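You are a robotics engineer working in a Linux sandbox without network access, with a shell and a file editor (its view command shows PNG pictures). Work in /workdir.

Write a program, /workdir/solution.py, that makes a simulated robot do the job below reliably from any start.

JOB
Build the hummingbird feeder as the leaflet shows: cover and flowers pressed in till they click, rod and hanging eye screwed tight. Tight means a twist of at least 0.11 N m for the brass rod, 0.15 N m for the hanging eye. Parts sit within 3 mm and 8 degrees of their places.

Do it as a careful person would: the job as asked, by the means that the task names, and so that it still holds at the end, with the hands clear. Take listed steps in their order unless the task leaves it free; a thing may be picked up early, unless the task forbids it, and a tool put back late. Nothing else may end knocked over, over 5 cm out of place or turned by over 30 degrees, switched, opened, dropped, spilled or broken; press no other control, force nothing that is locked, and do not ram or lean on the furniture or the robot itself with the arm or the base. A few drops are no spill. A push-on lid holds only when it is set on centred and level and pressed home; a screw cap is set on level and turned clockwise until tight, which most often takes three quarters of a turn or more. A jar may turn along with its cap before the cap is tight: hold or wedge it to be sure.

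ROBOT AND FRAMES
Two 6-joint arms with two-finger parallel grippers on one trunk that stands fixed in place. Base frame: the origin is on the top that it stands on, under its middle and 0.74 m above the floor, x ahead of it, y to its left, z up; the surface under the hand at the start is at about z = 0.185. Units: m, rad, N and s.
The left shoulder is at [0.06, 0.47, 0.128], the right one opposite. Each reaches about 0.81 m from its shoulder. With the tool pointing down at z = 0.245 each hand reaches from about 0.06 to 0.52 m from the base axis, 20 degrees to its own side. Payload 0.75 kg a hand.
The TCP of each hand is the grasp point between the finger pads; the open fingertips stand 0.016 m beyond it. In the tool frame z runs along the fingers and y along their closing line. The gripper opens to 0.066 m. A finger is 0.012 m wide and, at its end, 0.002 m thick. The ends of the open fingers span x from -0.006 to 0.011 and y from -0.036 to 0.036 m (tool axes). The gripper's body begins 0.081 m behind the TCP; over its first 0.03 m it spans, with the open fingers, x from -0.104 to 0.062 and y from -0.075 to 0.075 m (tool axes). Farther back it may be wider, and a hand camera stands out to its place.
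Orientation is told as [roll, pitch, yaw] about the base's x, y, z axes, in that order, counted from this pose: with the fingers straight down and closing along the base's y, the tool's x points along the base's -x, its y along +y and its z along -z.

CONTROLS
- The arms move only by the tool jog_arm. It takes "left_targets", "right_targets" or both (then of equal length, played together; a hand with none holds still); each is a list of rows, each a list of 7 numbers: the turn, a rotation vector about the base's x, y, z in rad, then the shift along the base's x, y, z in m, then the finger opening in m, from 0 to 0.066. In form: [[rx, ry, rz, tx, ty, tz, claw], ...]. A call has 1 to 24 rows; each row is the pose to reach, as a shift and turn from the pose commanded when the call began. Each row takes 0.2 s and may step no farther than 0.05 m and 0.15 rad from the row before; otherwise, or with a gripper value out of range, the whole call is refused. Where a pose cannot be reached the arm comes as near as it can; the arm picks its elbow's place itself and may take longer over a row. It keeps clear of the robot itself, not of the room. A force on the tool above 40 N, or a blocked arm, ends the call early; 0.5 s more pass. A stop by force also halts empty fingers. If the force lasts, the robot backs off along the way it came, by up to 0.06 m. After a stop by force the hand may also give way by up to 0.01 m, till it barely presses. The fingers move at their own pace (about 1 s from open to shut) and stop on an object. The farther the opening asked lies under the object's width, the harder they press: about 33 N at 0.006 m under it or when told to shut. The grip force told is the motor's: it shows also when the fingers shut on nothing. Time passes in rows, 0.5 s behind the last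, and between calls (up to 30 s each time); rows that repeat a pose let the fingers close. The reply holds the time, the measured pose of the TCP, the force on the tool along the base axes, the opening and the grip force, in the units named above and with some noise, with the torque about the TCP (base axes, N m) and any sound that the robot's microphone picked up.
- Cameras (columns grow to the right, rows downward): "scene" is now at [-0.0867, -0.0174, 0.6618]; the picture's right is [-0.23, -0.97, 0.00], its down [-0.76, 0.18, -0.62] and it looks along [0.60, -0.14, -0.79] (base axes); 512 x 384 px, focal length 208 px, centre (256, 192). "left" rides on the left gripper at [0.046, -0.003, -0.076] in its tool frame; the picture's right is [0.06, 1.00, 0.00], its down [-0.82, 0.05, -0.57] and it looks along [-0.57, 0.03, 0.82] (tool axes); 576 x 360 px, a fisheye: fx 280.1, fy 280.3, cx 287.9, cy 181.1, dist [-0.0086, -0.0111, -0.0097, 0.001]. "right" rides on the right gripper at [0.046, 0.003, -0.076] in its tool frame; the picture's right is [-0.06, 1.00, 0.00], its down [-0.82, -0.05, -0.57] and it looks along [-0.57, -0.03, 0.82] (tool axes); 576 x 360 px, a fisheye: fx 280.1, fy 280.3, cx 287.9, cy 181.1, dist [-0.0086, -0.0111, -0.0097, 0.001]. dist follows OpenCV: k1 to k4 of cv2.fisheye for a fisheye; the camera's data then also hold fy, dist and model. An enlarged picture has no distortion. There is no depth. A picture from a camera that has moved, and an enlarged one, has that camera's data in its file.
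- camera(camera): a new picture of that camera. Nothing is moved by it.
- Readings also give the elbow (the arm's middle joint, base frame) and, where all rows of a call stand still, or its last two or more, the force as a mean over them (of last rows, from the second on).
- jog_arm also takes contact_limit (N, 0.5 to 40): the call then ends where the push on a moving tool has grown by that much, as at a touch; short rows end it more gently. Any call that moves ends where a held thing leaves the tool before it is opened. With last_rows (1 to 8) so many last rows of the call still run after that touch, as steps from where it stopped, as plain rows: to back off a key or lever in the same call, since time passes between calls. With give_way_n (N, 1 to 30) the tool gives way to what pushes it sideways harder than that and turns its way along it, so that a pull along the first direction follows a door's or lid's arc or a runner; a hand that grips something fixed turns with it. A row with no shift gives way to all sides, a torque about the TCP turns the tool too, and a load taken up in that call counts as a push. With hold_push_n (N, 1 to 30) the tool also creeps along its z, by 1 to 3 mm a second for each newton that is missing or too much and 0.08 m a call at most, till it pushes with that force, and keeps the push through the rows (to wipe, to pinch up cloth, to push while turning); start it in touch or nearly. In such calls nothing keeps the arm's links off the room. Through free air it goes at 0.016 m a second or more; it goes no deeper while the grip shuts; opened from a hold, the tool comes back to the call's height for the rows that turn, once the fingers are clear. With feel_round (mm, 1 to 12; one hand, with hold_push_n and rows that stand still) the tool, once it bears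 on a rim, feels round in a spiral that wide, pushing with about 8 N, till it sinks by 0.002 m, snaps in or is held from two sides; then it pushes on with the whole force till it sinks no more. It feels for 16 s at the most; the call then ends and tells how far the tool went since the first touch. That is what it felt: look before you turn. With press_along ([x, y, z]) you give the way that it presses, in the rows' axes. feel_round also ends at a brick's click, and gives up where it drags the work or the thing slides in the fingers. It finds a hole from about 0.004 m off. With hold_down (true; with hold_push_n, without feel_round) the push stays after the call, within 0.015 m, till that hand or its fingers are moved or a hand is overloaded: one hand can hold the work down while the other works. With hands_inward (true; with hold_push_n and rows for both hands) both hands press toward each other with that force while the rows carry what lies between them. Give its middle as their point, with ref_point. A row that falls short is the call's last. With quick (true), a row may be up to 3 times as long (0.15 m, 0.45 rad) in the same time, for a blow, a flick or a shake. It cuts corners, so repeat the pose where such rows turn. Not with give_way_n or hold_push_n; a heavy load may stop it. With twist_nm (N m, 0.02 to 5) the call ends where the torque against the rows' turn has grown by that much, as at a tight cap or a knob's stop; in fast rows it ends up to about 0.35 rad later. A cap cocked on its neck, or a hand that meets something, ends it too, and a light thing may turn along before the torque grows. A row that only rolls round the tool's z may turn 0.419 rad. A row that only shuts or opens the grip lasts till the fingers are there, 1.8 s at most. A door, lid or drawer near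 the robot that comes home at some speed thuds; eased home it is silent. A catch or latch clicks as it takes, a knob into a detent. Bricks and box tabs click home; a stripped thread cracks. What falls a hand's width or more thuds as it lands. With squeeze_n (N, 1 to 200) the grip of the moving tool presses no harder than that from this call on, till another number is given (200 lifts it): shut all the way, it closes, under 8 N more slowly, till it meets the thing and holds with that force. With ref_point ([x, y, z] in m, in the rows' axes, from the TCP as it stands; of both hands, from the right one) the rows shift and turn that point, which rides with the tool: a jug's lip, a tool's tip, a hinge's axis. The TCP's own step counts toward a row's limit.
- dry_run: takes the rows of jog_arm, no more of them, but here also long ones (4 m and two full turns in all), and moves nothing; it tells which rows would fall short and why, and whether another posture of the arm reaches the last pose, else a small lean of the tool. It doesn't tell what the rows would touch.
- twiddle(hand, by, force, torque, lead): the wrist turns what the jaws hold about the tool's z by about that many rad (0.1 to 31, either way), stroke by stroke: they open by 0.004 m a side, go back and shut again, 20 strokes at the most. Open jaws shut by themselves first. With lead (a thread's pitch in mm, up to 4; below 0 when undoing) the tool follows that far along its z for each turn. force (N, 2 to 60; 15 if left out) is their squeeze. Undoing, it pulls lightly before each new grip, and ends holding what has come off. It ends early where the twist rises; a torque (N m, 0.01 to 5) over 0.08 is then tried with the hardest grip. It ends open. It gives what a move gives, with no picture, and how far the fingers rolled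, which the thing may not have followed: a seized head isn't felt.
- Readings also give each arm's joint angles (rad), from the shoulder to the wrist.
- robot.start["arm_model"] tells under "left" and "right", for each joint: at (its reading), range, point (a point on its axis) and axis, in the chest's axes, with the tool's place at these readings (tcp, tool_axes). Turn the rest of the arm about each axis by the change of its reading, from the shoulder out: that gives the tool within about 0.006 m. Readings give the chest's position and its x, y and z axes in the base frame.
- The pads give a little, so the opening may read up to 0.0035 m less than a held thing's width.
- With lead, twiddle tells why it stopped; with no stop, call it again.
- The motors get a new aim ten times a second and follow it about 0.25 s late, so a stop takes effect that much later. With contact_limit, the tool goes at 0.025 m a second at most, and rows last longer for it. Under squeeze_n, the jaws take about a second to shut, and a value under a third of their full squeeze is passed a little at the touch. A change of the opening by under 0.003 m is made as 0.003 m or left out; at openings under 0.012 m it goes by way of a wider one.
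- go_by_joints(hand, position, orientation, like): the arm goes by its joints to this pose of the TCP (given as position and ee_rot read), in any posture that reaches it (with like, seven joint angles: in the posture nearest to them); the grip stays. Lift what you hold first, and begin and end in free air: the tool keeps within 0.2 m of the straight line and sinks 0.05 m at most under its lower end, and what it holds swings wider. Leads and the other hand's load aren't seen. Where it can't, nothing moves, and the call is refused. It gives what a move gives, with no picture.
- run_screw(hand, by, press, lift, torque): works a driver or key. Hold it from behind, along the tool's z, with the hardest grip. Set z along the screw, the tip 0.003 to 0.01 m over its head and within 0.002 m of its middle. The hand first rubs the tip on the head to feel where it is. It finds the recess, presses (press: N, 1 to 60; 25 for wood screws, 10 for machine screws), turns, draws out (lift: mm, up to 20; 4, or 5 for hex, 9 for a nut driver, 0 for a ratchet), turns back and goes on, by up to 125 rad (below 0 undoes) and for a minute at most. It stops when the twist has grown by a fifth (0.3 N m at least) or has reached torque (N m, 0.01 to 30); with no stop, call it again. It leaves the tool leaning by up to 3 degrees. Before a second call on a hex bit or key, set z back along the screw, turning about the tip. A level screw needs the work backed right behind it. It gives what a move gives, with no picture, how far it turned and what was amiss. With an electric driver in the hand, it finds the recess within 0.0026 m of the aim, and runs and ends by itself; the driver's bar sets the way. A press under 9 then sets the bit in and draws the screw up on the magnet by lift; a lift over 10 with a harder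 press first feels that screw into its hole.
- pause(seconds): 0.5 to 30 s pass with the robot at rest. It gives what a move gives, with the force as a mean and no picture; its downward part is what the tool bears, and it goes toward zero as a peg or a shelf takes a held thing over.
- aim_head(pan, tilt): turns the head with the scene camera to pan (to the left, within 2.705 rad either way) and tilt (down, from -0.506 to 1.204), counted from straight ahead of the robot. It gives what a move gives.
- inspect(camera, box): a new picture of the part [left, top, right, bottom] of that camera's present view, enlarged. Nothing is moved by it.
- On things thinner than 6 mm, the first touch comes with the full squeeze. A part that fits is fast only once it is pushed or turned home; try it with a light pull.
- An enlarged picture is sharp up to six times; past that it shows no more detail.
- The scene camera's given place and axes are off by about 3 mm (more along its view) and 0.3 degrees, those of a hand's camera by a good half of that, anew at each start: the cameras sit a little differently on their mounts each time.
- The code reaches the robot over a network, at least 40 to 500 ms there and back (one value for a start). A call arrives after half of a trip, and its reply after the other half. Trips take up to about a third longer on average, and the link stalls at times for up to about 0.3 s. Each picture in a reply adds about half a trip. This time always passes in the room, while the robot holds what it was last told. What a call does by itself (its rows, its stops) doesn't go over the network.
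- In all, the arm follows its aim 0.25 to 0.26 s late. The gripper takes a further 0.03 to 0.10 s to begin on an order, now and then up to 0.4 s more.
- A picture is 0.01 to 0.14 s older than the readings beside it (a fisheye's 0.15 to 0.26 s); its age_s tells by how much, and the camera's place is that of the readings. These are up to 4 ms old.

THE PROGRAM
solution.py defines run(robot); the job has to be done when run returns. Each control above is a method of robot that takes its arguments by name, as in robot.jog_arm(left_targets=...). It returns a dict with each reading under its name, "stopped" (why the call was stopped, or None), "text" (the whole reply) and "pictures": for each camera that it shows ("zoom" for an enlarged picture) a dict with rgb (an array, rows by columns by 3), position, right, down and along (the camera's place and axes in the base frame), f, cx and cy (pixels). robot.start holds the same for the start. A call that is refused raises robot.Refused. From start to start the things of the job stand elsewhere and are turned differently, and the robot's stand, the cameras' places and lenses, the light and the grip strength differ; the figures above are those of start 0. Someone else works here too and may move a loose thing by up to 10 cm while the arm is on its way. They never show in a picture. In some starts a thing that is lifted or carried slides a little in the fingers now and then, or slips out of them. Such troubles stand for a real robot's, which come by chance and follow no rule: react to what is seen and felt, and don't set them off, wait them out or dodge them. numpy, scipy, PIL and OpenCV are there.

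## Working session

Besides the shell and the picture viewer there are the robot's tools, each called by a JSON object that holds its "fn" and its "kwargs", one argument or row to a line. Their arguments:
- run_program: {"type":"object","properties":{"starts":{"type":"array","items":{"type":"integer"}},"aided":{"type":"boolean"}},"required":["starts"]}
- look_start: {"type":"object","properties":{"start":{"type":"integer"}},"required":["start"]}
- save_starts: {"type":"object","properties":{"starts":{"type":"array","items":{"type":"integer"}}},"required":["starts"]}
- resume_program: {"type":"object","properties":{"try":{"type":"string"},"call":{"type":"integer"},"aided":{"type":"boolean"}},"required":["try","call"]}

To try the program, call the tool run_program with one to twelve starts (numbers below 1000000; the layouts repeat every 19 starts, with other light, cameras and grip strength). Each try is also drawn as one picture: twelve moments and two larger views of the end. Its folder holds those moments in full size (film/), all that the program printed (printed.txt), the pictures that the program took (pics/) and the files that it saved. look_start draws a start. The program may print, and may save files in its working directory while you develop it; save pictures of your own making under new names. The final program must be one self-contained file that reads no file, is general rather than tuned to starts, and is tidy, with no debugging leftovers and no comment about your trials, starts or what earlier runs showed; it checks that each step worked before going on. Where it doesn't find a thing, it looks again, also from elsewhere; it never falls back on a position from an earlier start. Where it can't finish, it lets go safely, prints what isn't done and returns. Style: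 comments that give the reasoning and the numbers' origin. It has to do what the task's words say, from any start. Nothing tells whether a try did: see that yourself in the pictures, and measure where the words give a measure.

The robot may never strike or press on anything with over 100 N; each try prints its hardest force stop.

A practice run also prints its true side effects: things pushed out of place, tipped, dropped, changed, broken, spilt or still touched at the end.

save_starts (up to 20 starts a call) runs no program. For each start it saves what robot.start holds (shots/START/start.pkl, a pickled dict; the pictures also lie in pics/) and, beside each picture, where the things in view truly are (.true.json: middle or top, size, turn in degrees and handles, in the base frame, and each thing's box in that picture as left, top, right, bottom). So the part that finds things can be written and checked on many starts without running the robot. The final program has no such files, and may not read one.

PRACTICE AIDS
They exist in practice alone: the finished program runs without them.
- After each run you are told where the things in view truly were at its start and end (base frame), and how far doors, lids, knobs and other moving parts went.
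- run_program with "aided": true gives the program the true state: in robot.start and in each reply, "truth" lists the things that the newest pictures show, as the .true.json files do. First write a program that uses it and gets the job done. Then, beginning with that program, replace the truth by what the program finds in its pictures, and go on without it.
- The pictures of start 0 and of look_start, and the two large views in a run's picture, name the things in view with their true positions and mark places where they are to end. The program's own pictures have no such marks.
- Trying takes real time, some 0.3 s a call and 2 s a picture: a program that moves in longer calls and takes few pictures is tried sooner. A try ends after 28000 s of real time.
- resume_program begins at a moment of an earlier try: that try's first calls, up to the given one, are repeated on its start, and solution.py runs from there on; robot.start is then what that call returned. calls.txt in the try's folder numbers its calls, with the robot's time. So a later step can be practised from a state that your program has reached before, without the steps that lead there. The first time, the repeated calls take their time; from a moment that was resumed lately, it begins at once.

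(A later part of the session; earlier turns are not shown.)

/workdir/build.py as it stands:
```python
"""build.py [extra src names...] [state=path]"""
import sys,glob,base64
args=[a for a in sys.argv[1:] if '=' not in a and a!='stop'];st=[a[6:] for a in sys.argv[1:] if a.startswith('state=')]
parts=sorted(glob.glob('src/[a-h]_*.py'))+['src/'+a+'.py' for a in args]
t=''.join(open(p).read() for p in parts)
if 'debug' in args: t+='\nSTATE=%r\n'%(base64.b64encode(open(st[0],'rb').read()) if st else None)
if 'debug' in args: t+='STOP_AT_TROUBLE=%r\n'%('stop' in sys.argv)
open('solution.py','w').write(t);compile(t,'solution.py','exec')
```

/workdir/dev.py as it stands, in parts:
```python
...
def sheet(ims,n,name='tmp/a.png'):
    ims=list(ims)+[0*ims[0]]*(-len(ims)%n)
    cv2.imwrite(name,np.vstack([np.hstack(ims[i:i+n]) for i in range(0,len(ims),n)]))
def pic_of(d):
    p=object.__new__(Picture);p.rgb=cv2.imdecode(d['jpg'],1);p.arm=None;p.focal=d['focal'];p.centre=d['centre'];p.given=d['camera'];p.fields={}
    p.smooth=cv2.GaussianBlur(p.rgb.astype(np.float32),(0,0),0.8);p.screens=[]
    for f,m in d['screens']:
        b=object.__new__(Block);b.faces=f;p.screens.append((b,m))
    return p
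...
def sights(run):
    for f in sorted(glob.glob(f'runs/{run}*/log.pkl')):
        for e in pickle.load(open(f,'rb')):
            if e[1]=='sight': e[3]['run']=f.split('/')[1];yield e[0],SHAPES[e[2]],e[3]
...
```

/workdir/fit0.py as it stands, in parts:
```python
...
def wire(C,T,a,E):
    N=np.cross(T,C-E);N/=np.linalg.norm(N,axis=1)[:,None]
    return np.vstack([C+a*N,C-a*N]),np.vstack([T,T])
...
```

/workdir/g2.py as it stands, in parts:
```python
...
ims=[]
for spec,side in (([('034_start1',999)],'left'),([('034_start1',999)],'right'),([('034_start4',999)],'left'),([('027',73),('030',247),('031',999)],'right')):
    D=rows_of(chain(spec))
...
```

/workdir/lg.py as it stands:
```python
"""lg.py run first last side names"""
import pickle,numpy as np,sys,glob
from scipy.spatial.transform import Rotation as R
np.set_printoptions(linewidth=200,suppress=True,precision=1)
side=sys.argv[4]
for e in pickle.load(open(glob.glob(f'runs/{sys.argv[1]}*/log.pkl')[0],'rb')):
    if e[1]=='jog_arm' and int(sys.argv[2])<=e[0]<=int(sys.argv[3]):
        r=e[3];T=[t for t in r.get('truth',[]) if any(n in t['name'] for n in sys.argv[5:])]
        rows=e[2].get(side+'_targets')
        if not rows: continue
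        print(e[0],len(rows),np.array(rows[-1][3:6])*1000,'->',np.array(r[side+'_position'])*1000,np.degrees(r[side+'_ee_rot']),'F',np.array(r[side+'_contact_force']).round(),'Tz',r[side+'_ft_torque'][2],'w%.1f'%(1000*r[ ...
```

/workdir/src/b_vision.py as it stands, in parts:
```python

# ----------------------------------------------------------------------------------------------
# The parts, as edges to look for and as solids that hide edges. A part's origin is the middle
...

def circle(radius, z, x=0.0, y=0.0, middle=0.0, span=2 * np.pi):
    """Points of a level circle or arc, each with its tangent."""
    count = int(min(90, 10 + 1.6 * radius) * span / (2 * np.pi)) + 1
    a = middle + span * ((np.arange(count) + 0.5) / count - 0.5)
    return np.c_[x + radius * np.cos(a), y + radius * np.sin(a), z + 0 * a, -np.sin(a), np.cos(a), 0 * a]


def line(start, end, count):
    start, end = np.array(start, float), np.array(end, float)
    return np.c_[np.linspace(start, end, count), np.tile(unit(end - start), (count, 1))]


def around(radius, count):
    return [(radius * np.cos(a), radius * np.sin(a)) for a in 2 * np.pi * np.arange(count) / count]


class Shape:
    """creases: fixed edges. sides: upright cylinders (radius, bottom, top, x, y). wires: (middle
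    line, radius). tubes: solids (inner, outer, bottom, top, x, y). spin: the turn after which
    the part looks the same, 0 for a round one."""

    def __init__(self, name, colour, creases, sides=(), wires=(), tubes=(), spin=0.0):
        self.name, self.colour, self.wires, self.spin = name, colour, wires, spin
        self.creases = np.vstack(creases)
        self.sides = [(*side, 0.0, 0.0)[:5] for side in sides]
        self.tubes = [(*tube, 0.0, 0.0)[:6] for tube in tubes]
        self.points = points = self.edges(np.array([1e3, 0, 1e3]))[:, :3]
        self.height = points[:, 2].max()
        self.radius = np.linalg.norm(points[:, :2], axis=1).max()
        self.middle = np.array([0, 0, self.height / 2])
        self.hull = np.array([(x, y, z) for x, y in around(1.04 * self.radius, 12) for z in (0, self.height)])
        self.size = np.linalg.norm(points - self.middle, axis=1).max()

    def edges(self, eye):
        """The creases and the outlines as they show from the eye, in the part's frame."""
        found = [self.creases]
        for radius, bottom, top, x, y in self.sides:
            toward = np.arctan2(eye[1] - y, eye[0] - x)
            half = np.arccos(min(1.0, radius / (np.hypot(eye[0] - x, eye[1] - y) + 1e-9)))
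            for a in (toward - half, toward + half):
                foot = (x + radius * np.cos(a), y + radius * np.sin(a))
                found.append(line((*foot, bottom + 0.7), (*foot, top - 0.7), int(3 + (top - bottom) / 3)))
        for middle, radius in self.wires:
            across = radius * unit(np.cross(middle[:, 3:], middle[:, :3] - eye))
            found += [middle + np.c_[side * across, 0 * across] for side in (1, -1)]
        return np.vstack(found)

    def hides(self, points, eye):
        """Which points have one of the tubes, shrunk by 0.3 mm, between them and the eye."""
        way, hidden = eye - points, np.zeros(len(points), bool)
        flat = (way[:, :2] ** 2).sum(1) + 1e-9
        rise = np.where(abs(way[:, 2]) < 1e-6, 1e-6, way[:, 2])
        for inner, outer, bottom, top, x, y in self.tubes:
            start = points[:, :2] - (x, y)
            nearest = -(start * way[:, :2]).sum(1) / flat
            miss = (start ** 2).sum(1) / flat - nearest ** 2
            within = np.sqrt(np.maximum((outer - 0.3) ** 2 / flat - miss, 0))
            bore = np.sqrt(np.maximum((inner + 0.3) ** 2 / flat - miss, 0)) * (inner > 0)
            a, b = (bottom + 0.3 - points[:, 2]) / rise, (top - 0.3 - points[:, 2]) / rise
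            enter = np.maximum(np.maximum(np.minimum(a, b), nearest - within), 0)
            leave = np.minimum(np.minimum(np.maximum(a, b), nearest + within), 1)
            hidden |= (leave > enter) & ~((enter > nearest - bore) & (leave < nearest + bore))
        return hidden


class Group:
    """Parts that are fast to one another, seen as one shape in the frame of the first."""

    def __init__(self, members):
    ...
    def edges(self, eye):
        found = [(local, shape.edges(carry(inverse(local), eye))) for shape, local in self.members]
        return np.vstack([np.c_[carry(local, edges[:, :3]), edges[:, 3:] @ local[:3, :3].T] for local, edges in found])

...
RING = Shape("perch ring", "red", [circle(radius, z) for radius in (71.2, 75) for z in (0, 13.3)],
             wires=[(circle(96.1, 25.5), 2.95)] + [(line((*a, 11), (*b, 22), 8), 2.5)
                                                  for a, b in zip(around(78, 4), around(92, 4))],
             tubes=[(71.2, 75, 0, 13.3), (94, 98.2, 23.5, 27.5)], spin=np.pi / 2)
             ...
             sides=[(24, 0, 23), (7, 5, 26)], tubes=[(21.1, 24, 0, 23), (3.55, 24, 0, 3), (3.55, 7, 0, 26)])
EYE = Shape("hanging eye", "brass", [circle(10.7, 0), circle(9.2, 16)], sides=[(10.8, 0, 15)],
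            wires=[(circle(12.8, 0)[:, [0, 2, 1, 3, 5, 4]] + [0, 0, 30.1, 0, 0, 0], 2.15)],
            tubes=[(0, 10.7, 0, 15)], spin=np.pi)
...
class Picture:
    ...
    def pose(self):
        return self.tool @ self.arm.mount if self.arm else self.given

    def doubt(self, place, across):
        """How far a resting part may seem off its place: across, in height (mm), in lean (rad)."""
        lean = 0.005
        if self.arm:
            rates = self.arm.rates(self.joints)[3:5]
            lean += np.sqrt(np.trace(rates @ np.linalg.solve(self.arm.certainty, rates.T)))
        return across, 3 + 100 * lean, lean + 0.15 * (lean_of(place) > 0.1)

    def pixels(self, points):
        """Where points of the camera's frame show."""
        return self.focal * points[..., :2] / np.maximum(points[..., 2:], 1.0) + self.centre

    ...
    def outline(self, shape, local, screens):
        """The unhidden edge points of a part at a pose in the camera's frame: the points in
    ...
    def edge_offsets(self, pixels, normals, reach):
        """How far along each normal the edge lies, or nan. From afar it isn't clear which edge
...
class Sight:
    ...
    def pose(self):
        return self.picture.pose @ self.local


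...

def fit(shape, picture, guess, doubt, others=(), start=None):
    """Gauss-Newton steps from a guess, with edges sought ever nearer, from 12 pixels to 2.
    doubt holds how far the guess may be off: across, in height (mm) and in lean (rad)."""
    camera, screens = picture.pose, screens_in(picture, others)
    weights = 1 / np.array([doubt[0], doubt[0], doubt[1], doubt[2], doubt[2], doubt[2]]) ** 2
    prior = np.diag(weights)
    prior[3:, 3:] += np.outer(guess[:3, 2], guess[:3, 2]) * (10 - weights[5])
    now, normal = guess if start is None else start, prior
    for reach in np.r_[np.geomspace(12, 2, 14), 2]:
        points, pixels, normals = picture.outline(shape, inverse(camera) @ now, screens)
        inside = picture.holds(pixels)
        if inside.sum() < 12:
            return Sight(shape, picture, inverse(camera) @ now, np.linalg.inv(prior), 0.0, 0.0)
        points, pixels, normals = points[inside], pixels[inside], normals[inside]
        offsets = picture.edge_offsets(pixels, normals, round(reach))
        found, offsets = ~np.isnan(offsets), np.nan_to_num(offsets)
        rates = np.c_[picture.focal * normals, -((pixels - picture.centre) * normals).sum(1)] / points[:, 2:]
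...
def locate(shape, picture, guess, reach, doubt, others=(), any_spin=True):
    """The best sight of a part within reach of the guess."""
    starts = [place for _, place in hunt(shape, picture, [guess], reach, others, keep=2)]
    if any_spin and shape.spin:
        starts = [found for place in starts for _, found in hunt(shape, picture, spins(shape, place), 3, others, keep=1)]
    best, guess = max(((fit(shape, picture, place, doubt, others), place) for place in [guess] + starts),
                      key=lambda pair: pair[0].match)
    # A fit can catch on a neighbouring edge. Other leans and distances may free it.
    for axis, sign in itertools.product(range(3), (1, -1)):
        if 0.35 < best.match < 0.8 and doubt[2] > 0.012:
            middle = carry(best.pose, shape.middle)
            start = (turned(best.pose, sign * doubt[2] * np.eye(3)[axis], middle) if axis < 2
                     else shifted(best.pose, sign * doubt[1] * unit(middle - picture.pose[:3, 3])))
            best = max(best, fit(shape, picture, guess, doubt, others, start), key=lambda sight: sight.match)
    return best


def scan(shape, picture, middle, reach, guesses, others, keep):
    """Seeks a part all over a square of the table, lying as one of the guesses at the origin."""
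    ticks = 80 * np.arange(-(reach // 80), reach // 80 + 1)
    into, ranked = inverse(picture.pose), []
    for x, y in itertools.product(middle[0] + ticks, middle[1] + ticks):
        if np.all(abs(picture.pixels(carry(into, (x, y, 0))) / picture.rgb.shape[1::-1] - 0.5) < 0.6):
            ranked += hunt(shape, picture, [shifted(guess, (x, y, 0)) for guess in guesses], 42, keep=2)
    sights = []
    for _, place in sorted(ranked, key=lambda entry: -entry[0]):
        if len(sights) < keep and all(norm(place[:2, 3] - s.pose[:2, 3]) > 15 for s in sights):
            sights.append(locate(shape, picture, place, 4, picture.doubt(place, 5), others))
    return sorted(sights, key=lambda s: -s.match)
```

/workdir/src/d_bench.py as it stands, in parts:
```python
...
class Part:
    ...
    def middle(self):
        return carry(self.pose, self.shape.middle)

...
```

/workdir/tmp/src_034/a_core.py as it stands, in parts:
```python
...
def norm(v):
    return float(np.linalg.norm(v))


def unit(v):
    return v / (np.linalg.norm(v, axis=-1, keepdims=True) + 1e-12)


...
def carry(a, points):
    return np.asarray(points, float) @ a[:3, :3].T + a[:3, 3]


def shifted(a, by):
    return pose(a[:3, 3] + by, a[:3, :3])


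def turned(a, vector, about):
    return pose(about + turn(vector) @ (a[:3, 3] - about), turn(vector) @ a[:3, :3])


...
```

```bash
cd /workdir && cat runs/037_start1/printed.txt | cut -c1-200 | head -50; python3 lg.py 037 423 452 right "hanging eye" "brass rod" | cut -c1-200
```

```text
 [424] sight_of hanging eye by right m0.73 s0.80 at [ 423.1 -206.6  185.5] moved [-0.1 -0.1  0.2] [-0.1  0.1  0.1]
 [424] sight_of cover by right m0.87 s0.79 at [ 425.5 -205.    36.5] moved [2.2 0.4 1.3] [ 0.  -0.   0.2]
   427 >> off (0, 0) lack [ 0.3  0.4 -5.9] calls 5 [ 426.1 -202.9  189.8] [-0.8 -1.2] F [-4. -2.  6.] Tz -0.02 roll -0.067 w 21.0 | 424 -199 163 y40.0 t0 | 424 -199 64 y94.0 t0
   428 >>    dip lack [ 0.3  0.4 -5.8] calls 6 [ 426.1 -202.9  189.7] [-0.8 -1.2] F [-2.  1. 10.] Tz 0.02 roll -0.067 w 21.0 | 424 -199 163 y40.0 t0 | 424 -199 64 y94.0 t0
 [430] sight_of cover by right m0.87 s0.78 at [ 424.8 -205.3   36.7] moved [-0.7 -0.2 -5.7] [ 0.1 -0.1 -0. ]
>>    caught False
 [432] sight_of hanging eye by right m0.72 s0.80 at [ 424.1 -206.6  186.6] moved [ 0.1  0.1 -0. ] [ 0.2 -0.6 -0.1]
 [432] sight_of hanging eye by right m0.67 s0.80 at [ 424.  -206.7  186.6] moved [ 1.1  0.7 -0.3] [ 4.2 -6.8 -0. ]
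 [432] sight_of hanging eye by right m0.72 s0.80 at [ 424.2 -206.6  186.7] moved [-0.9 -0.7  0.2] [-3.7  5.3 -0.3]
 [432] sight_of hanging eye by right m0.52 s0.86 at [ 419.1 -211.2  186.9] moved [-2.7 -3.1 -0.5] [-1.8  0.2 -0.6]
 [432] sight_of hanging eye by right m0.62 s0.96 at [ 430.7 -203.1  187.5] moved [4.5 2.2 0.9] [-0.2 -2.  -0.4]
 [432] sight_of hanging eye by right m0.47 s0.80 at [ 423.3 -207.7  184.4] moved [ 2.8  1.2 -3.8] [ 3.  -4.2  0.5]
 [432] sight_of hanging eye by right m0.47 s0.96 at [ 435.4 -200.2  190.4] moved [7.8 4.1 3.4] [-0.8 -1.3 -0.6]
 [432] sight_of hanging eye by right m0.42 s0.90 at [ 412.2 -213.7  191.3] moved [-7.  -4.   1.7] [ 2.9 -1.7 -3.1]
 [432] sight_of hanging eye by right m0.56 s0.96 at [ 432.  -203.7  185.6] moved [ 2.8 -0.4 -2.1] [-5.2  3.7 -2.9]
 [432] sight_of cover by right m0.89 s0.83 at [ 424.2 -205.3   37.1] moved [-1.3 -0.3  0.5] [ 0.1 -0.1 -0.1]
   440 >>    again lack [ 0.6  0.4 -5.6] calls 18 [ 425.3 -203.3  189.9] [-1.9 -1.4] F [-13. -10.  -2.] Tz 0.02 roll 0.099 w 21.0 | 423 -200 163 y30.0 t0 | 423 -200 64 y94.0 t0
   [441] jog_arm stopped in row 4 (right hand): it sank and bears again, or is held from two side ['the right tool went since the first touch: [0.0027, 0.0018, -0.008]']
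   441 >>    felt lack [-3.8  0.5  2.5] calls 19 [ 428.6 -201.2  181.7] [-1.3 -0.9] F [8. 6. 9.] Tz 0.01 roll 0.096 w 20.4 | 424 -199 163 y19.0 t0 | 424 -199 64 y94.0 t0
 [443] sight_of cover by right m0.75 s0.71 at [ 428.2 -204.    49.5] moved [4.  1.4 6. ] [ 0.9 -1.5 -0. ]
>>    caught True
   448 >>    undone lack [ -1.2  -2.1 -17.3] calls 26 [ 426.1 -203.3  201.7] [-0.5  1. ] F [ -1.  -0. -10.] Tz 0.02 roll -0.908 w 20.4 | 424 -203 183 y75.0 t2 | 426 -201 64 y94.0 t0
 [452] sight_of hanging eye by right m0.53 s0.80 at [ 422.2 -207.8  196. ] moved [-0.9 -0.5  3.3] [ 0.3 -1.  -8.5]
 [452] sight_of hanging eye by right m0.49 s0.80 at [ 419.3 -208.3  196.8] moved [-2.8 -0.1  3.8] [  3.1  -0.5 -10.1]
 [452] sight_of hanging eye by right m0.53 s0.80 at [ 427.  -203.   194.7] moved [2.9 3.4 2.1] [ 3.8 -2.3 -8.5]
 [452] sight_of hanging eye by right m0.48 s0.79 at [ 420.5 -208.8  197.4] moved [-0.7  0.3  4. ] [ 2.3 -0.3 -6.2]
 [452] sight_of hanging eye by right m0.55 s0.85 at [ 429.6 -200.2  191.7] moved [ 4.5  5.3 -1. ] [ 1.1  3.9 -6.6]
 [452] sight_of hanging eye by right m0.42 s0.79 at [ 420.3 -209.2  196. ] moved [0.2 0.8 1.8] [ 3.  -0.8 -2.7]
 [452] sight_of hanging eye by right m0.33 s0.92 at [ 429.3 -200.8  193.4] moved [3.  3.5 0.4] [ 0.9 -1.5 -3.2]
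 [452] sight_of hanging eye by right m0.31 s0.89 at [ 413.9 -215.2  193.4] moved [-5.  -4.1 -2.1] [ 0.7 -0.5 -2.3]
 [452] sight_of hanging eye by right m0.44 s0.95 at [ 432.1 -198.9  190.7] moved [ 4.4  4.2 -3.2] [-0.8  1.2 -3.6]
 [452] sight_of cover by right m0.91 s0.84 at [ 427.6 -207.    35.5] moved [ 3.4 -1.7 -1.5] [-0.1  0.  -0.5]
   460 >> off (0, 1.2) lack [-0.2  1.3 -5.4] calls 11 [ 428.9 -203.3  184.8] [-0.8 -1.7] F [-7. -4.  2.] Tz 0.01 roll -0.076 w 20.4 | 424 -201 166 y28.0 t1 | 426 -201 64 y94.0 t0
   461 >>    dip lack [-0.3  1.2 -5.4] calls 12 [ 429.  -203.3  184.8] [-0.8 -1.7] F [-8. -5.  4.] Tz 0.02 roll -0.076 w 20.4 | 424 -201 166 y28.0 t1 | 426 -201 64 y94.0 t0
 [463] sight_of cover by right m0.81 s0.77 at [ 428.4 -206.4   36.6] moved [ 0.8  0.7 -4.8] [ 0.1 -0.1  0. ]
>>    caught False
 [465] sight_of hanging eye by right m0.58 s0.79 at [ 424.8 -209.7  188.8] moved [-0.7  0.2  1.1] [0.8 0.1 0.2]
 [465] sight_of hanging eye by right m0.50 s0.80 at [ 424.7 -209.4  186.8] moved [-0.   0.9 -1.2] [ 4.2 -4.2  0. ]
 [465] sight_of hanging eye by right m0.49 s0.81 at [ 430.9 -207.   186.1] moved [ 4.6  2.4 -1.3] [ 1.  -4.4  0.2]
 [465] sight_of hanging eye by right m0.45 s0.79 at [ 424.  -210.9  188.5] moved [-0.  -0.2 -0.1] [1.7 2.3 6.1]
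 [465] sight_of hanging eye by right m0.55 s0.84 at [ 432.5 -206.4  189.1] moved [5.5 2.5 1.9] [-1.9  0.2 -0.2]
 [465] sight_of hanging eye by right m0.32 s0.90 at [ 414.4 -215.2  191.7] moved [-8.9 -4.   2.3] [2.2 1.4 1.7]
 [465] sight_of hanging eye by right m0.58 s0.90 at [ 433.8 -205.7  187. ] moved [ 5.7  2.6 -0.2] [-2.9 -3.2  0.1]
 [465] sight_of hanging eye by right m0.24 s0.92 at [ 413.7 -216.8  192.7] moved [-8.9 -5.2  2.1] [ 2.5 -1.   1.9]
 [465] sight_of hanging eye by right m0.44 s0.96 at [ 436.7 -203.   183.8] moved [ 7.5  4.6 -3.6] [-3.8  1.1  0.3]
 [465] sight_of cover by right m0.85 s0.87 at [ 427.7 -206.4   36.7] moved [0.1 0.7 1.2] [ 0.1 -0.   0. ]
   [466] jog_arm  ['right hand out of reach, approached as far as the arm can: row 5 (row 5: joint 5 at its end (1 is at the shoulder); short by 0.002 m and 0.105 rad)']
 [467] sight_of hanging eye by right m0.46 s0.89 at [ 429.5 -208.   189.4] moved [ 0.2 -0.3  1. ] [-0.4 -0.5  0. ]
 [467] sight_of hanging eye by right m0.46 s0.97 at [ 427.6 -208.4  190.4] moved [-0.6 -0.1  2.4] [ 1.6 -0.2  1.6]
 [467] sight_of hanging eye by right m0.54 s0.96 at [ 430.7 -206.6  189.4] moved [0.4 0.6 0.4] [-1.3  2.2  0.3]
423 3 [ -0.5  -0.7 -14.8] -> [ 420.1 -205.3  206.2] [ 2.8  1.1 39.2] F [21. 14.  7.] Tz 0.06 w21.0 | 424 -199 115 y94.0 t0 | 421 -201 204 y40.0 t1 
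425 2 [ 5.8  1.4 -7.6] -> [ 421.9 -204.3  206.4] [ 2.7  0.4 39.1] F [7. 5. 4.] Tz 0.01 w21.0 | 424 -199 115 y94.0 t0 | 423 -200 204 y40.0 t1 
426 2 [-1.3 -0.7 -0. ] -> [ 421.  -205.   206.1] [ 2.7  0.7 39.1] F [5. 4. 2.] Tz 0.03 w21.0 | 424 -199 115 y94.0 t0 | 422 -201 204 y40.0 t1 
427 5 [  4.2   2.9 -28.8] -> [ 423.1 -203.4  189.3] [ 2.9  2.9 39.1] F [-4. -2.  6.] Tz -0.02 w21.0 | 424 -199 115 y94.0 t0 | 424 -199 187 y40.0 t0 
428 3 [ 0.3  0.3 -2.8] -> [ 423.1 -203.4  189.2] [ 2.9  2.9 39.1] F [-2.  1. 10.] Tz 0.02 w21.0 | 424 -199 115 y94.0 t0 | 424 -199 187 y40.0 t0 
429 4 [-4.7 -3.3 34. ] -> [ 421.7 -204.4  200.7] [ 2.8  1.4 39.1] F [19. 11.  4.] Tz 0.06 w21.0 | 423 -200 115 y94.0 t0 | 423 -200 198 y40.0 t1 
431 3 [ 0.5 -1.6 11.9] -> [ 421.3 -205.7  207.4] [ 2.7  1.7 29.5] F [  0.   0. -10.] Tz -0.01 w21.0 | 423 -200 115 y94.0 t0 | 422 -202 205 y30.0 t2 
433 2 [ -1.    1.3 -12.5] -> [ 420.1 -205.   210.7] [ 3.1  1.4 29.5] F [7. 4. 3.] Tz -0.02 w21.0 | 423 -200 115 y94.0 t0 | 421 -201 208 y30.0 t2 
434 2 [-0.2 -0.9  2.8] -> [ 420.  -206.5  210.5] [ 2.7  1.7 29.5] F [6. 3. 2.] Tz 0.05 w21.0 | 423 -200 115 y94.0 t0 | 421 -202 208 y30.0 t2 
435 2 [ 0.7  1.4 -0.1] -> [ 420.5 -205.3  210.5] [ 3.   1.4 29.5] F [3. 0. 0.] Tz -0.02 w21.0 | 423 -200 115 y94.0 t0 | 421 -201 208 y30.0 t2 
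436 2 [-1.  -0.9 -0. ] -> [ 420.  -205.2  210.6] [ 3.1  1.5 29.5] F [ 1.  1. -2.] Tz -0.06 w21.0 | 423 -200 115 y94.0 t0 | 421 -201 208 y30.0 t2 
437 2 [ 0.9 -0.   0. ] -> [ 420.  -205.2  210.6] [ 3.1  1.5 29.5] F [6. 6. 5.] Tz 0.01 w21.0 | 423 -200 115 y94.0 t0 | 421 -201 208 y30.0 t2 
438 2 [ 0.1 -0.1 -0. ] -> [ 420.  -205.3  210.6] [ 3.1  1.5 29.5] F [-1.  2. -2.] Tz -0.04 w21.0 | 423 -200 115 y94.0 t0 | 421 -201 208 y30.0 t2 
439 2 [ 0.  -0.1 -0. ] -> [ 420.1 -205.4  210.6] [ 3.1  1.5 29.5] F [7. 5. 3.] Tz 0.0 w21.0 | 423 -200 115 y94.0 t0 | 421 -201 208 y30.0 t2 
440 6 [  4.4   3.8 -32.3] -> [ 422.3 -203.8  189.6] [ 2.7  4.4 29.5] F [-13. -10.  -2.] Tz 0.02 w21.0 | 423 -200 115 y94.0 t0 | 423 -200 187 y30.0 t0 
441 4 [0. 0. 0.] -> [ 425.6 -201.7  181.3] [ 2.8  3.6 29.5] F [8. 6. 9.] Tz 0.01 w20.4 | 424 -199 115 y94.0 t0 | 424 -199 187 y19.0 t0 STOP
442 4 [-3.2 -2.6 32.4] -> [ 424.9 -203.5  194. ] [ 2.7  1.9 29.5] F [12. 10. -5.] Tz -0.04 w20.4 | 425 -200 128 y94.0 t2 | 423 -201 199 y19.0 t2 
444 4 [  5.2   2.1 -31.5] -> [ 426.6 -202.8  182.7] [ 2.4  3.  29.4] F [-12.  -8.  -8.] Tz 0.01 w20.4 | 426 -200 116 y94.0 t1 | 425 -200 188 y19.0 t1 
445 2 [-0.2 -0.4 -7.9] -> [ 427.2 -203.5  181.8] [ 2.4  3.1 29.4] F [-8. -6.  0.] Tz -0.02 w20.4 | 426 -201 115 y94.0 t0 | 425 -201 187 y18.0 t0 
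446 2 [-0.2 -0.3 -5.1] -> [ 427.9 -203.7  181.3] [ 2.3  3.1 29.3] F [-8. -6.  4.] Tz 0.01 w20.4 | 426 -201 115 y94.0 t0 | 426 -201 187 y18.0 t0 
447 6 [ 0. -0.  0.] -> [ 425.9 -202.5  181.4] [ 4.9 -0.6 86.5] F [-11.  -6.   4.] Tz -0.08 w20.4 | 426 -201 115 y94.0 t0 | 427 -201 187 y75.0 t1 
448 5 [-5.  -2.4 47.2] -> [ 423.1 -203.7  201.4] [ 3.8 -2.4 86.5] F [ -1.  -0. -10.] Tz 0.02 w20.4 | 426 -201 115 y94.0 t0 | 424 -203 207 y75.0 t2 
449 5 [0. 0. 0.] -> [ 425.  -203.7  205.7] [ 3.6  0.6 29.7] F [ 9.  6. -0.] Tz 0.03 w20.4 | 426 -201 115 y94.0 t0 | 423 -201 211 y18.0 t3 
450 5 [-5.3 -2.6  9.4] -> [ 419.7 -206.4  216.2] [ 2.7 -0.1 39.2] F [20. 13.  6.] Tz -0.01 w20.4 | 426 -201 115 y94.0 t0 | 418 -204 222 y28.0 t3 
```

```bash
cd /workdir
cat > g3.py <<'EOF'
from dev import *
import sys
S=[(n,sh,d) for r in ('033','034_start1','035','036','037') for n,sh,d in sights(r) if sh is EYE and d['match']>0.6 and d['side']]
seen=set();ims=[]
for n,sh,d in S:
    if (n,d['run']) in seen or n>440 and d['run'].startswith('037'): continue
    seen.add((n,d['run']))
    p=pic_of(d);si=fit(EYE,p,d['pose'],d['doubt'])
    c=p.pixels(carry(si.local,EYE.middle));r=int(28*p.focal/si.local[2,3])
    k=440/(2*r);M=np.array([[k,0,220-k*c[0]],[0,k,220-k*c[1]]])
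    im=cv2.warpAffine(p.rgb[...,::-1],M,(440,440),flags=cv2.INTER_CUBIC)
    pts,u,nn=p.outline(EYE,si.local,p.screens);o=p.edge_offsets(u,nn,2)
    for a,b in zip(u,o): cv2.circle(im,tuple(((M@[*a,1])*16).astype(int)),20,(0,255,0) if abs(b)<1 else (255,0,0),-1,cv2.LINE_AA,4)
    im=np.ascontiguousarray(im[::-1,::-1]);cv2.putText(im,f"{d['run'][:3]} {n} {si.match:.2f} d{norm(si.local[:3,3]):.0f}",(5,20),0,.6,(255,255,255),2)
    ims.append(im);print(d['run'],n,si.match,si.pose[:3,3])
sheet(ims[:12],4)
EOF
python3 g3.py
```

```text
033_start19 384 0.788135593220339 [ 585.48 -397.34    4.58]
033_start19 386 0.7094017094017094 [ 586.43 -397.8     4.34]
033_start19 395 0.8541666666666666 [ 584.04 -396.69   32.32]
033_start19 398 0.6145833333333334 [ 412.5  -333.55  184.12]
034_start1 408 0.7796610169491526 [ 578.77 -284.19   10.72]
034_start1 410 0.7350427350427351 [ 582.64 -283.88   11.05]
034_start1 419 0.776595744680851 [ 586.45 -282.69   40.55]
034_start1 421 0.6666666666666666 [ 423.65 -206.74  190.8 ]
035_start1 408 0.7966101694915254 [ 579.12 -284.18   10.27]
035_start1 410 0.7606837606837606 [ 583.68 -283.32   10.7 ]
035_start1 421 0.7978723404255319 [ 585.8  -283.04   40.16]
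036_start1 424 0.7340425531914894 [ 424.06 -204.07  187.43]
036_start1 441 0.723404255319149 [ 425.7  -205.88  190.7 ]
037_start1 424 0.7127659574468085 [ 422.98 -206.72  185.68]
037_start1 432 0.6914893617021277 [ 424.18 -206.61  186.58]
```

View /workdir/tmp/a.png

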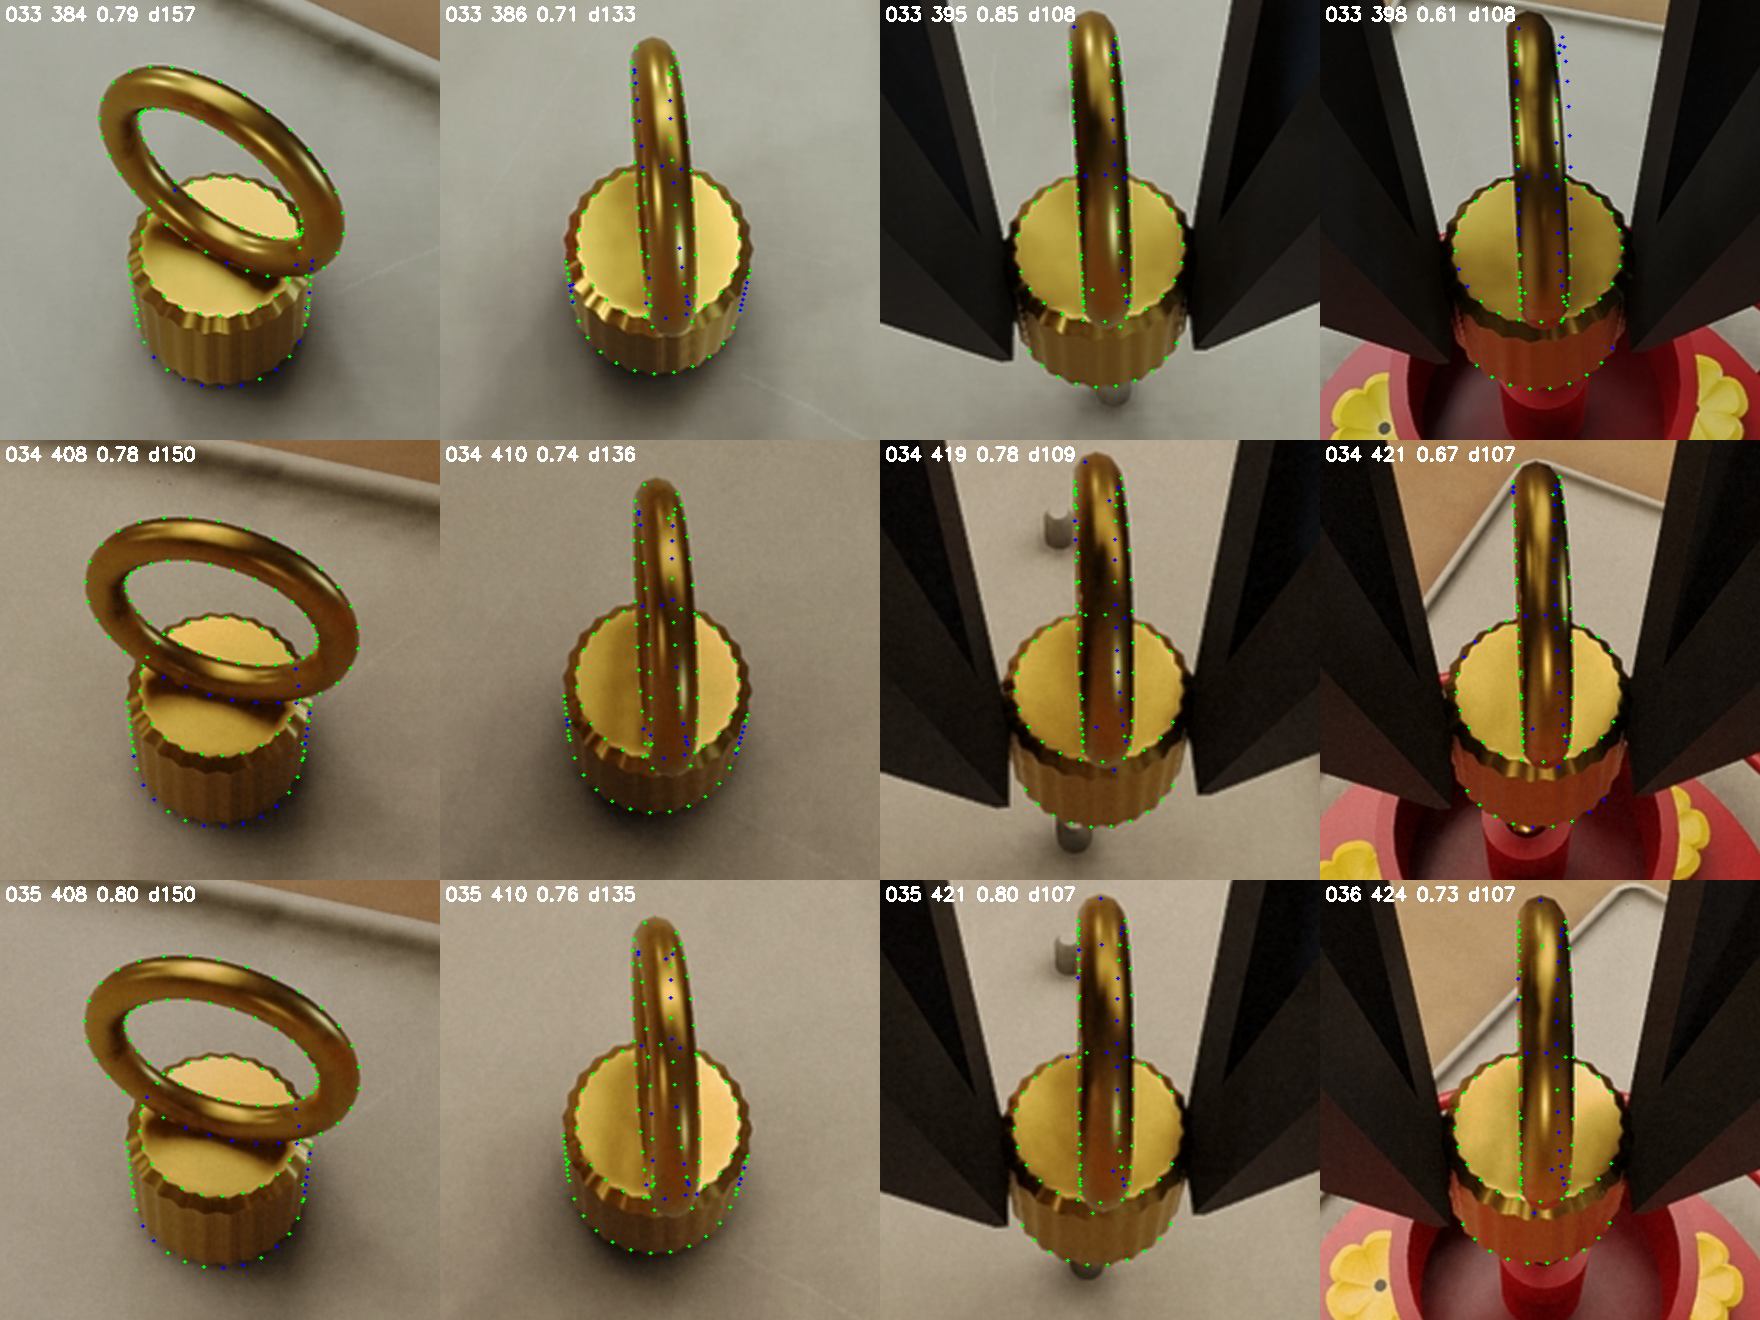

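```bash
cd /workdir && python3 - <<'EOF'
p='/workdir/src/b_vision.py';t=open(p).read()
t=t.replace('''def circle(radius, z, x=0.0, y=0.0, middle=0.0, span=2 * np.pi):
    """Points of a level circle or arc, each with its tangent."""
    count = int(min(90, 10 + 1.6 * radius) * span / (2 * np.pi)) + 1
''','''def circle(radius, z, x=0.0, y=0.0, middle=0.0, span=2 * np.pi, count=None):
    """Points of a level circle or arc, each with its tangent."""
    count = count or int(min(90, 10 + 1.6 * radius) * span / (2 * np.pi)) + 1
''')
t=t.replace('''class Shape:
    """creases: fixed edges. sides: upright cylinders (radius, bottom, top, x, y). wires: (middle
    line, radius). tubes: solids (inner, outer, bottom, top, x, y). spin: the turn after which
    the part looks the same, 0 for a round one."""

    def __init__(self, name, colour, creases, sides=(), wires=(), tubes=(), spin=0.0):
        self.name, self.colour, self.wires, self.spin = name, colour, wires, spin
        self.creases = np.vstack(creases)
''','''def wire(middle, radius):
    """Points of a round wire's skin, 15 degrees apart round its middle line, each with its normal."""
    first = unit(np.cross(middle[:, 3:], (0.3, 0.5, 0.8)))
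    normals = np.vstack([x * first + y * np.cross(middle[:, 3:], first) for x, y in around(1, 24)])
    return np.c_[np.tile(middle[:, :3], (24, 1)) + radius * normals, normals]


class Shape:
    """What shows: creases, which are fixed edges, sides, which are upright cylinders (radius,
    bottom, top, x, y), and wires. What hides: tubes (inner, outer, bottom, top, x, y) and balls
    (middles, radius). spin is the turn after which the part looks the same, 0 for a round one."""

    def __init__(self, name, colour, creases, sides=(), wires=(), tubes=(), balls=None, spin=0.0):
        self.name, self.colour, self.balls, self.spin = name, colour, balls, spin
        self.creases, self.skin = np.vstack(creases), np.vstack([np.zeros((0, 6)), *wires])
''')
t=t.replace('''        for middle, radius in self.wires:
            across = radius * unit(np.cross(middle[:, 3:], middle[:, :3] - eye))
            found += [middle + np.c_[side * across, 0 * across] for side in (1, -1)]
        return np.vstack(found)
''','''        rays = unit(self.skin[:, :3] - eye)
        grazed = abs((rays * self.skin[:, 3:]).sum(1)) < 0.11
        return np.vstack(found + [np.c_[self.skin[grazed, :3], np.cross(rays[grazed], self.skin[grazed, 3:])]])
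''')
t=t.replace('''        """Which points have one of the tubes, shrunk by 0.3 mm, between them and the eye."""''','''        """Which points have one of the solids, shrunk by 0.3 mm, between them and the eye."""''')
t=t.replace('''            hidden |= (leave > enter) & ~((enter > nearest - bore) & (leave < nearest + bore))
''','''            hidden |= (leave > enter) & ~((enter > nearest - bore) & (leave < nearest + bore))
        if self.balls:
            middles, radius = self.balls
            to = middles - points[:, None]
            ahead = (to * unit(way)[:, None]).sum(2).clip(0)
            hidden |= ((to ** 2).sum(2) - ahead ** 2).min(1, initial=1e3) < (radius - 0.3) ** 2
''')
t=t.replace('''             wires=[(circle(96.1, 25.5), 2.95)] + [(line((*a, 11), (*b, 22), 8), 2.5)
                                                  for a, b in zip(around(78, 4), around(92, 4))],''','''             wires=[wire(circle(96.1, 25.5), 2.95)] + [wire(line((*a, 11), (*b, 22), 8), 2.5)
                                                      for a, b in zip(around(78, 4), around(92, 4))],''')
a=t.index('EYE = Shape(');b=t.index('# ------',a)
t=t[:a]+'''LOOP = circle(12.8, 0, count=64)[:, [0, 2, 1, 3, 5, 4]] + [0, 0, 30.1, 0, 0, 0]
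EYE = Shape("hanging eye", "brass", [circle(10.7, 0, count=40), circle(10.7, 14.6), circle(9.2, 16, count=40)],
            sides=[(10.8, 0, 15)], wires=[wire(LOOP[::2], 2.15)], tubes=[(0, 10.7, 0, 14.6), (0, 9.2, 0, 16)],
            balls=(LOOP[:, :3], 2.15), spin=np.pi)


'''+t[b:]
open(p,'w').write(t)
EOF
python3 build.py && python3 g3.py
```

```text
033_start19 384 0.8497109826589595 [ 585.33 -397.61    4.94]
033_start19 386 0.6584158415841584 [ 586.57 -397.53    3.4 ]
033_start19 395 0.6741573033707865 [ 583.95 -395.99   30.03]
033_start19 398 0.6685393258426966 [ 411.43 -333.67  185.5 ]
034_start1 408 0.8304093567251462 [ 578.79 -284.25   10.76]
034_start1 410 0.8092783505154639 [ 582.62 -283.95   11.09]
034_start1 419 0.6863905325443787 [ 586.56 -281.45   36.91]
034_start1 421 0.7619047619047619 [ 423.65 -206.57  189.31]
035_start1 408 0.8081395348837209 [ 579.05 -284.23   10.41]
035_start1 410 0.8298969072164949 [ 583.66 -283.41   10.84]
035_start1 421 0.6424242424242425 [ 585.79 -282.32   37.5 ]
036_start1 424 0.8154761904761905 [ 423.8  -204.35  187.7 ]
036_start1 441 0.8364779874213837 [ 425.78 -205.82  190.66]
037_start1 424 0.8023952095808383 [ 422.73 -206.84  185.37]
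037_start1 432 0.8047337278106509 [ 423.89 -206.74  186.73]
```

View /workdir/tmp/a.png

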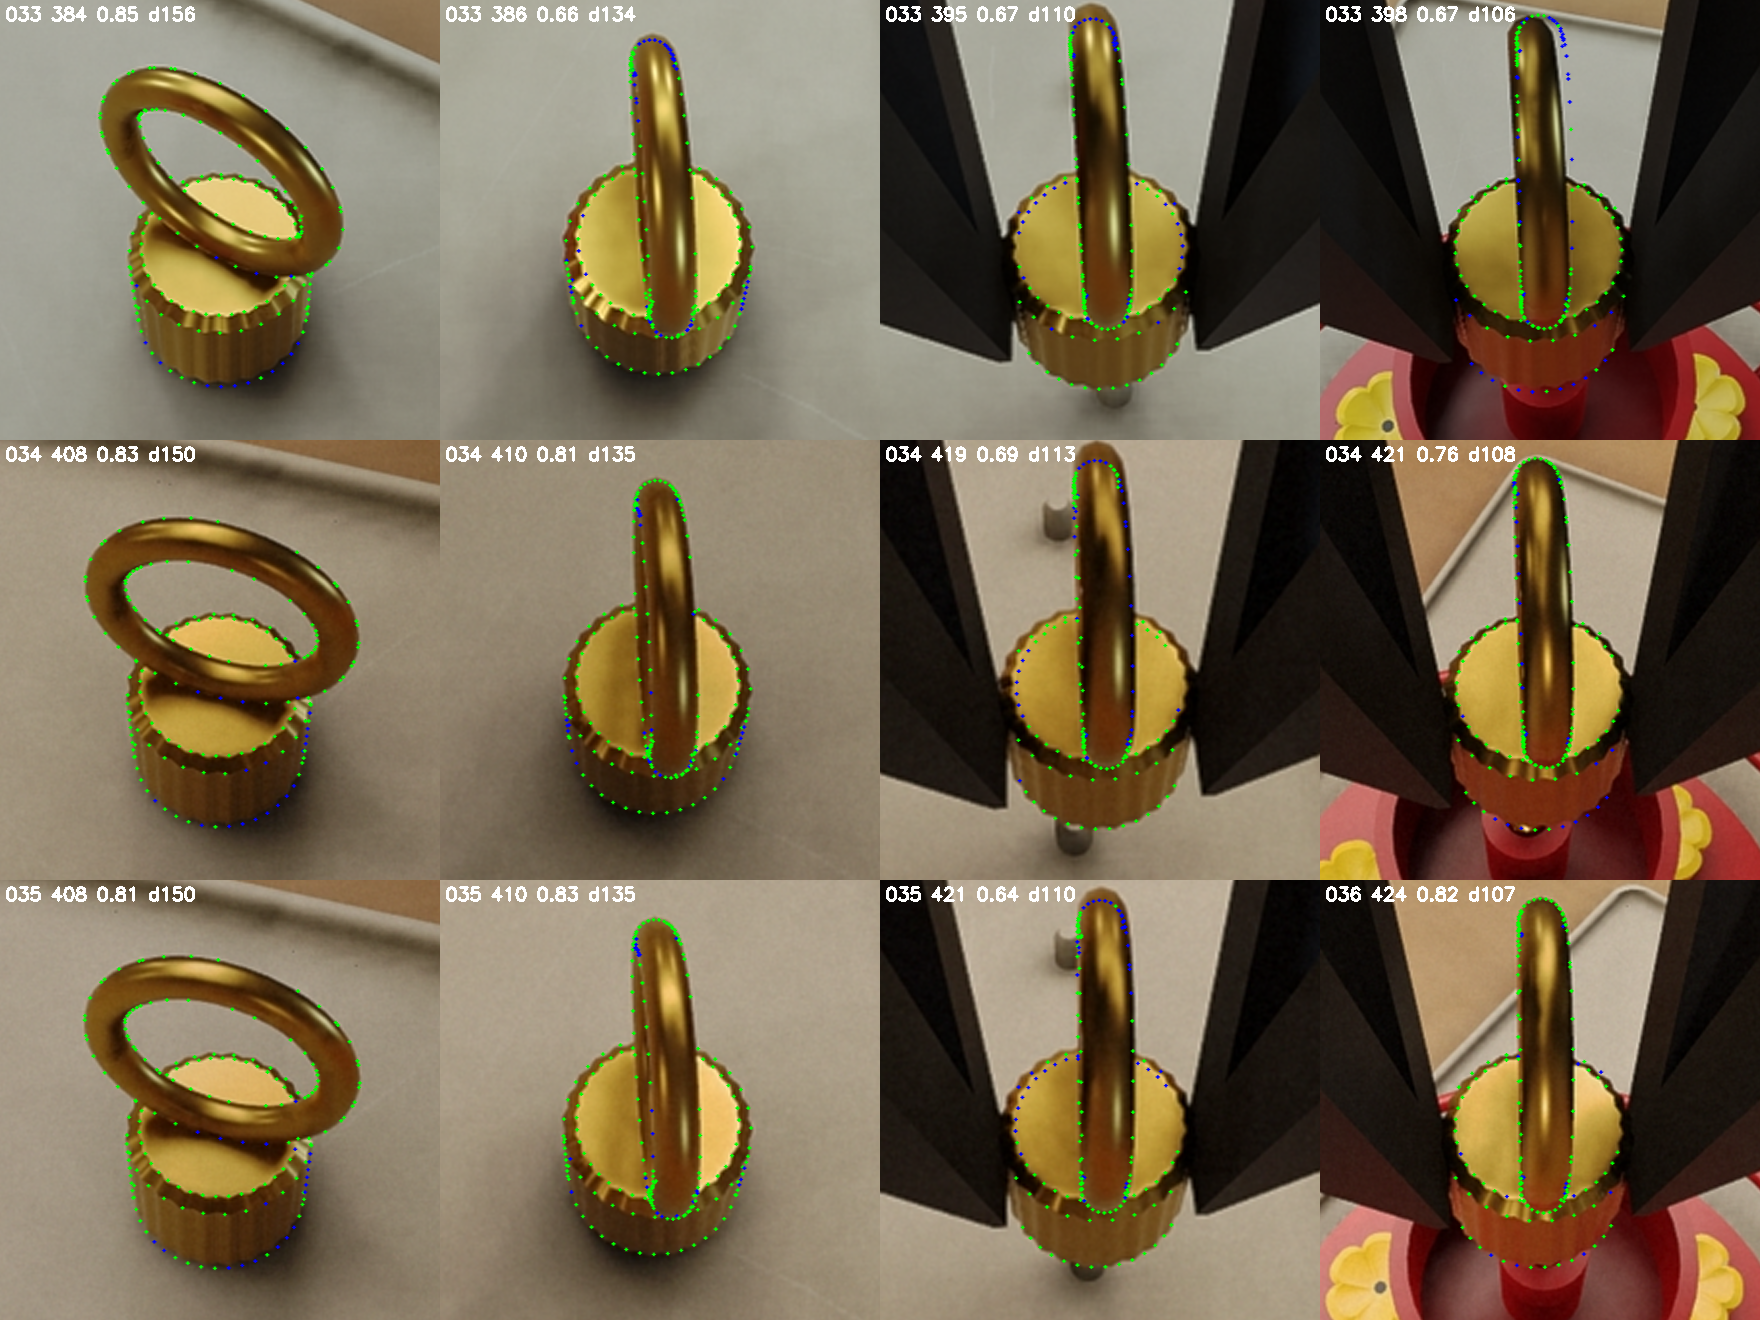

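```bash
cd /workdir && python3 - <<'EOF'
p='/workdir/src/b_vision.py';t=open(p).read()
t=t.replace('''def fit(shape, picture, guess, doubt, others=(), start=None):
    """Gauss-Newton steps from a guess, with edges sought ever nearer, from 12 pixels to 2.
''','''def fit(shape, picture, guess, doubt, others=(), start=None, widest=12):
    """Gauss-Newton steps from a guess, with edges sought ever nearer, down to 2 pixels.
''')
t=t.replace("for reach in np.r_[np.geomspace(12, 2, 14), 2]:","for reach in np.r_[np.geomspace(widest, 2, widest + 2), 2]:")
a=t.index('    best, guess = max(((fit(');b=t.index('def scan(')
t=t[:a]+'''    # Glints on brass can lead a fit away from a start that is good already, hence the narrow ones.
    best, guess = max(((fit(shape, picture, place, doubt, others, widest=widest), place)
                       for place in [guess] + starts for widest in (12, 4)), key=lambda pair: pair[0].match)
    # A fit can catch on a neighbouring edge. Other leans and distances may free it.
    for axis, sign in itertools.product((2, 0, 1), (1, -1)):
        if 0.35 < best.match < 0.85 and doubt[2] > 0.012:
            middle = carry(best.pose, shape.middle)
            start = (turned(best.pose, sign * doubt[2] * np.eye(3)[axis], middle) if axis < 2
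                     else shifted(best.pose, sign * 0.7 * doubt[1] * unit(middle - picture.pose[:3, 3])))
            best = max(best, fit(shape, picture, guess, doubt, others, start, 7), key=lambda sight: sight.match)
    return best


'''+t[b:]
open(p,'w').write(t)
EOF
sed -i "s/si=fit(EYE,p,d\['pose'\],d\['doubt'\])/t0=time.time();si=locate(EYE,p,d['guess'],d['reach'],d['doubt'],[],n in (384,408));t0=time.time()-t0/; s/print(d\['run'\],n,si.match,si.pose\[:3,3\])/print(d['run'],n,round(si.match,2),si.pose[:3,3],si.local[:3,3],np.degrees(si.local[:3,2]),round(t0,2))/" g3.py; python3 build.py && python3 g3.py
```

```text
033_start19 384 0.86 [ 585.33 -397.61    4.95] [  2.97 -21.57 154.76] [  0.03  33.2  -46.7 ] 0.31
033_start19 386 0.78 [ 586.39 -397.93    4.21] [ -3.65 -33.27 128.57] [  0.55  32.78 -46.99] 0.24
033_start19 395 0.86 [ 584.05 -397.2    32.78] [  0.9  -17.17 105.49] [  0.02  32.65 -47.08] 0.42
033_start19 398 0.87 [ 411.92 -333.8   184.97] [  0.88 -17.18 105.14] [  0.05  32.73 -47.03] 0.33
034_start1 408 0.82 [ 578.83 -284.23   10.74] [ -0.23 -22.48 148.69] [ -0.11  33.42 -46.54] 0.39
034_start1 410 0.76 [ 582.65 -283.85   10.64] [ -5.35 -34.03 131.51] [  0.18  32.65 -47.08] 0.24
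034_start1 419 0.85 [ 586.43 -282.88   40.67] [ -1.33 -17.69 107.34] [ -0.02  32.36 -47.28] 0.28
034_start1 421 0.76 [ 423.69 -206.55  189.28] [ -1.4  -17.82 106.63] [  0.14  32.98 -46.85] 0.32
035_start1 408 0.83 [ 579.08 -284.25   10.44] [ -0.15 -22.06 148.44] [ -0.15  33.43 -46.53] 0.31
035_start1 410 0.83 [ 583.65 -283.5    10.82] [ -5.73 -35.   130.26] [  0.22  32.61 -47.11] 0.21
035_start1 421 0.86 [ 585.73 -283.11   39.81] [ -1.39 -19.47 105.38] [ -0.49  32.33 -47.3 ] 0.27
036_start1 424 0.81 [ 423.8  -204.34  187.72] [ -1.45 -19.45 104.95] [ -0.38  32.53 -47.16] 0.36
036_start1 441 0.83 [ 425.88 -205.73  190.57] [ -1.52 -17.67  98.31] [ -0.65  31.82 -47.65] 0.32
037_start1 424 0.81 [ 422.88 -206.73  185.52] [ -1.45 -19.41 104.79] [ -0.37  32.42 -47.24] 0.32
037_start1 432 0.81 [ 423.95 -206.7   186.46] [ -1.49 -19.38 105.3 ] [ -0.26  31.86 -47.62] 0.31
```

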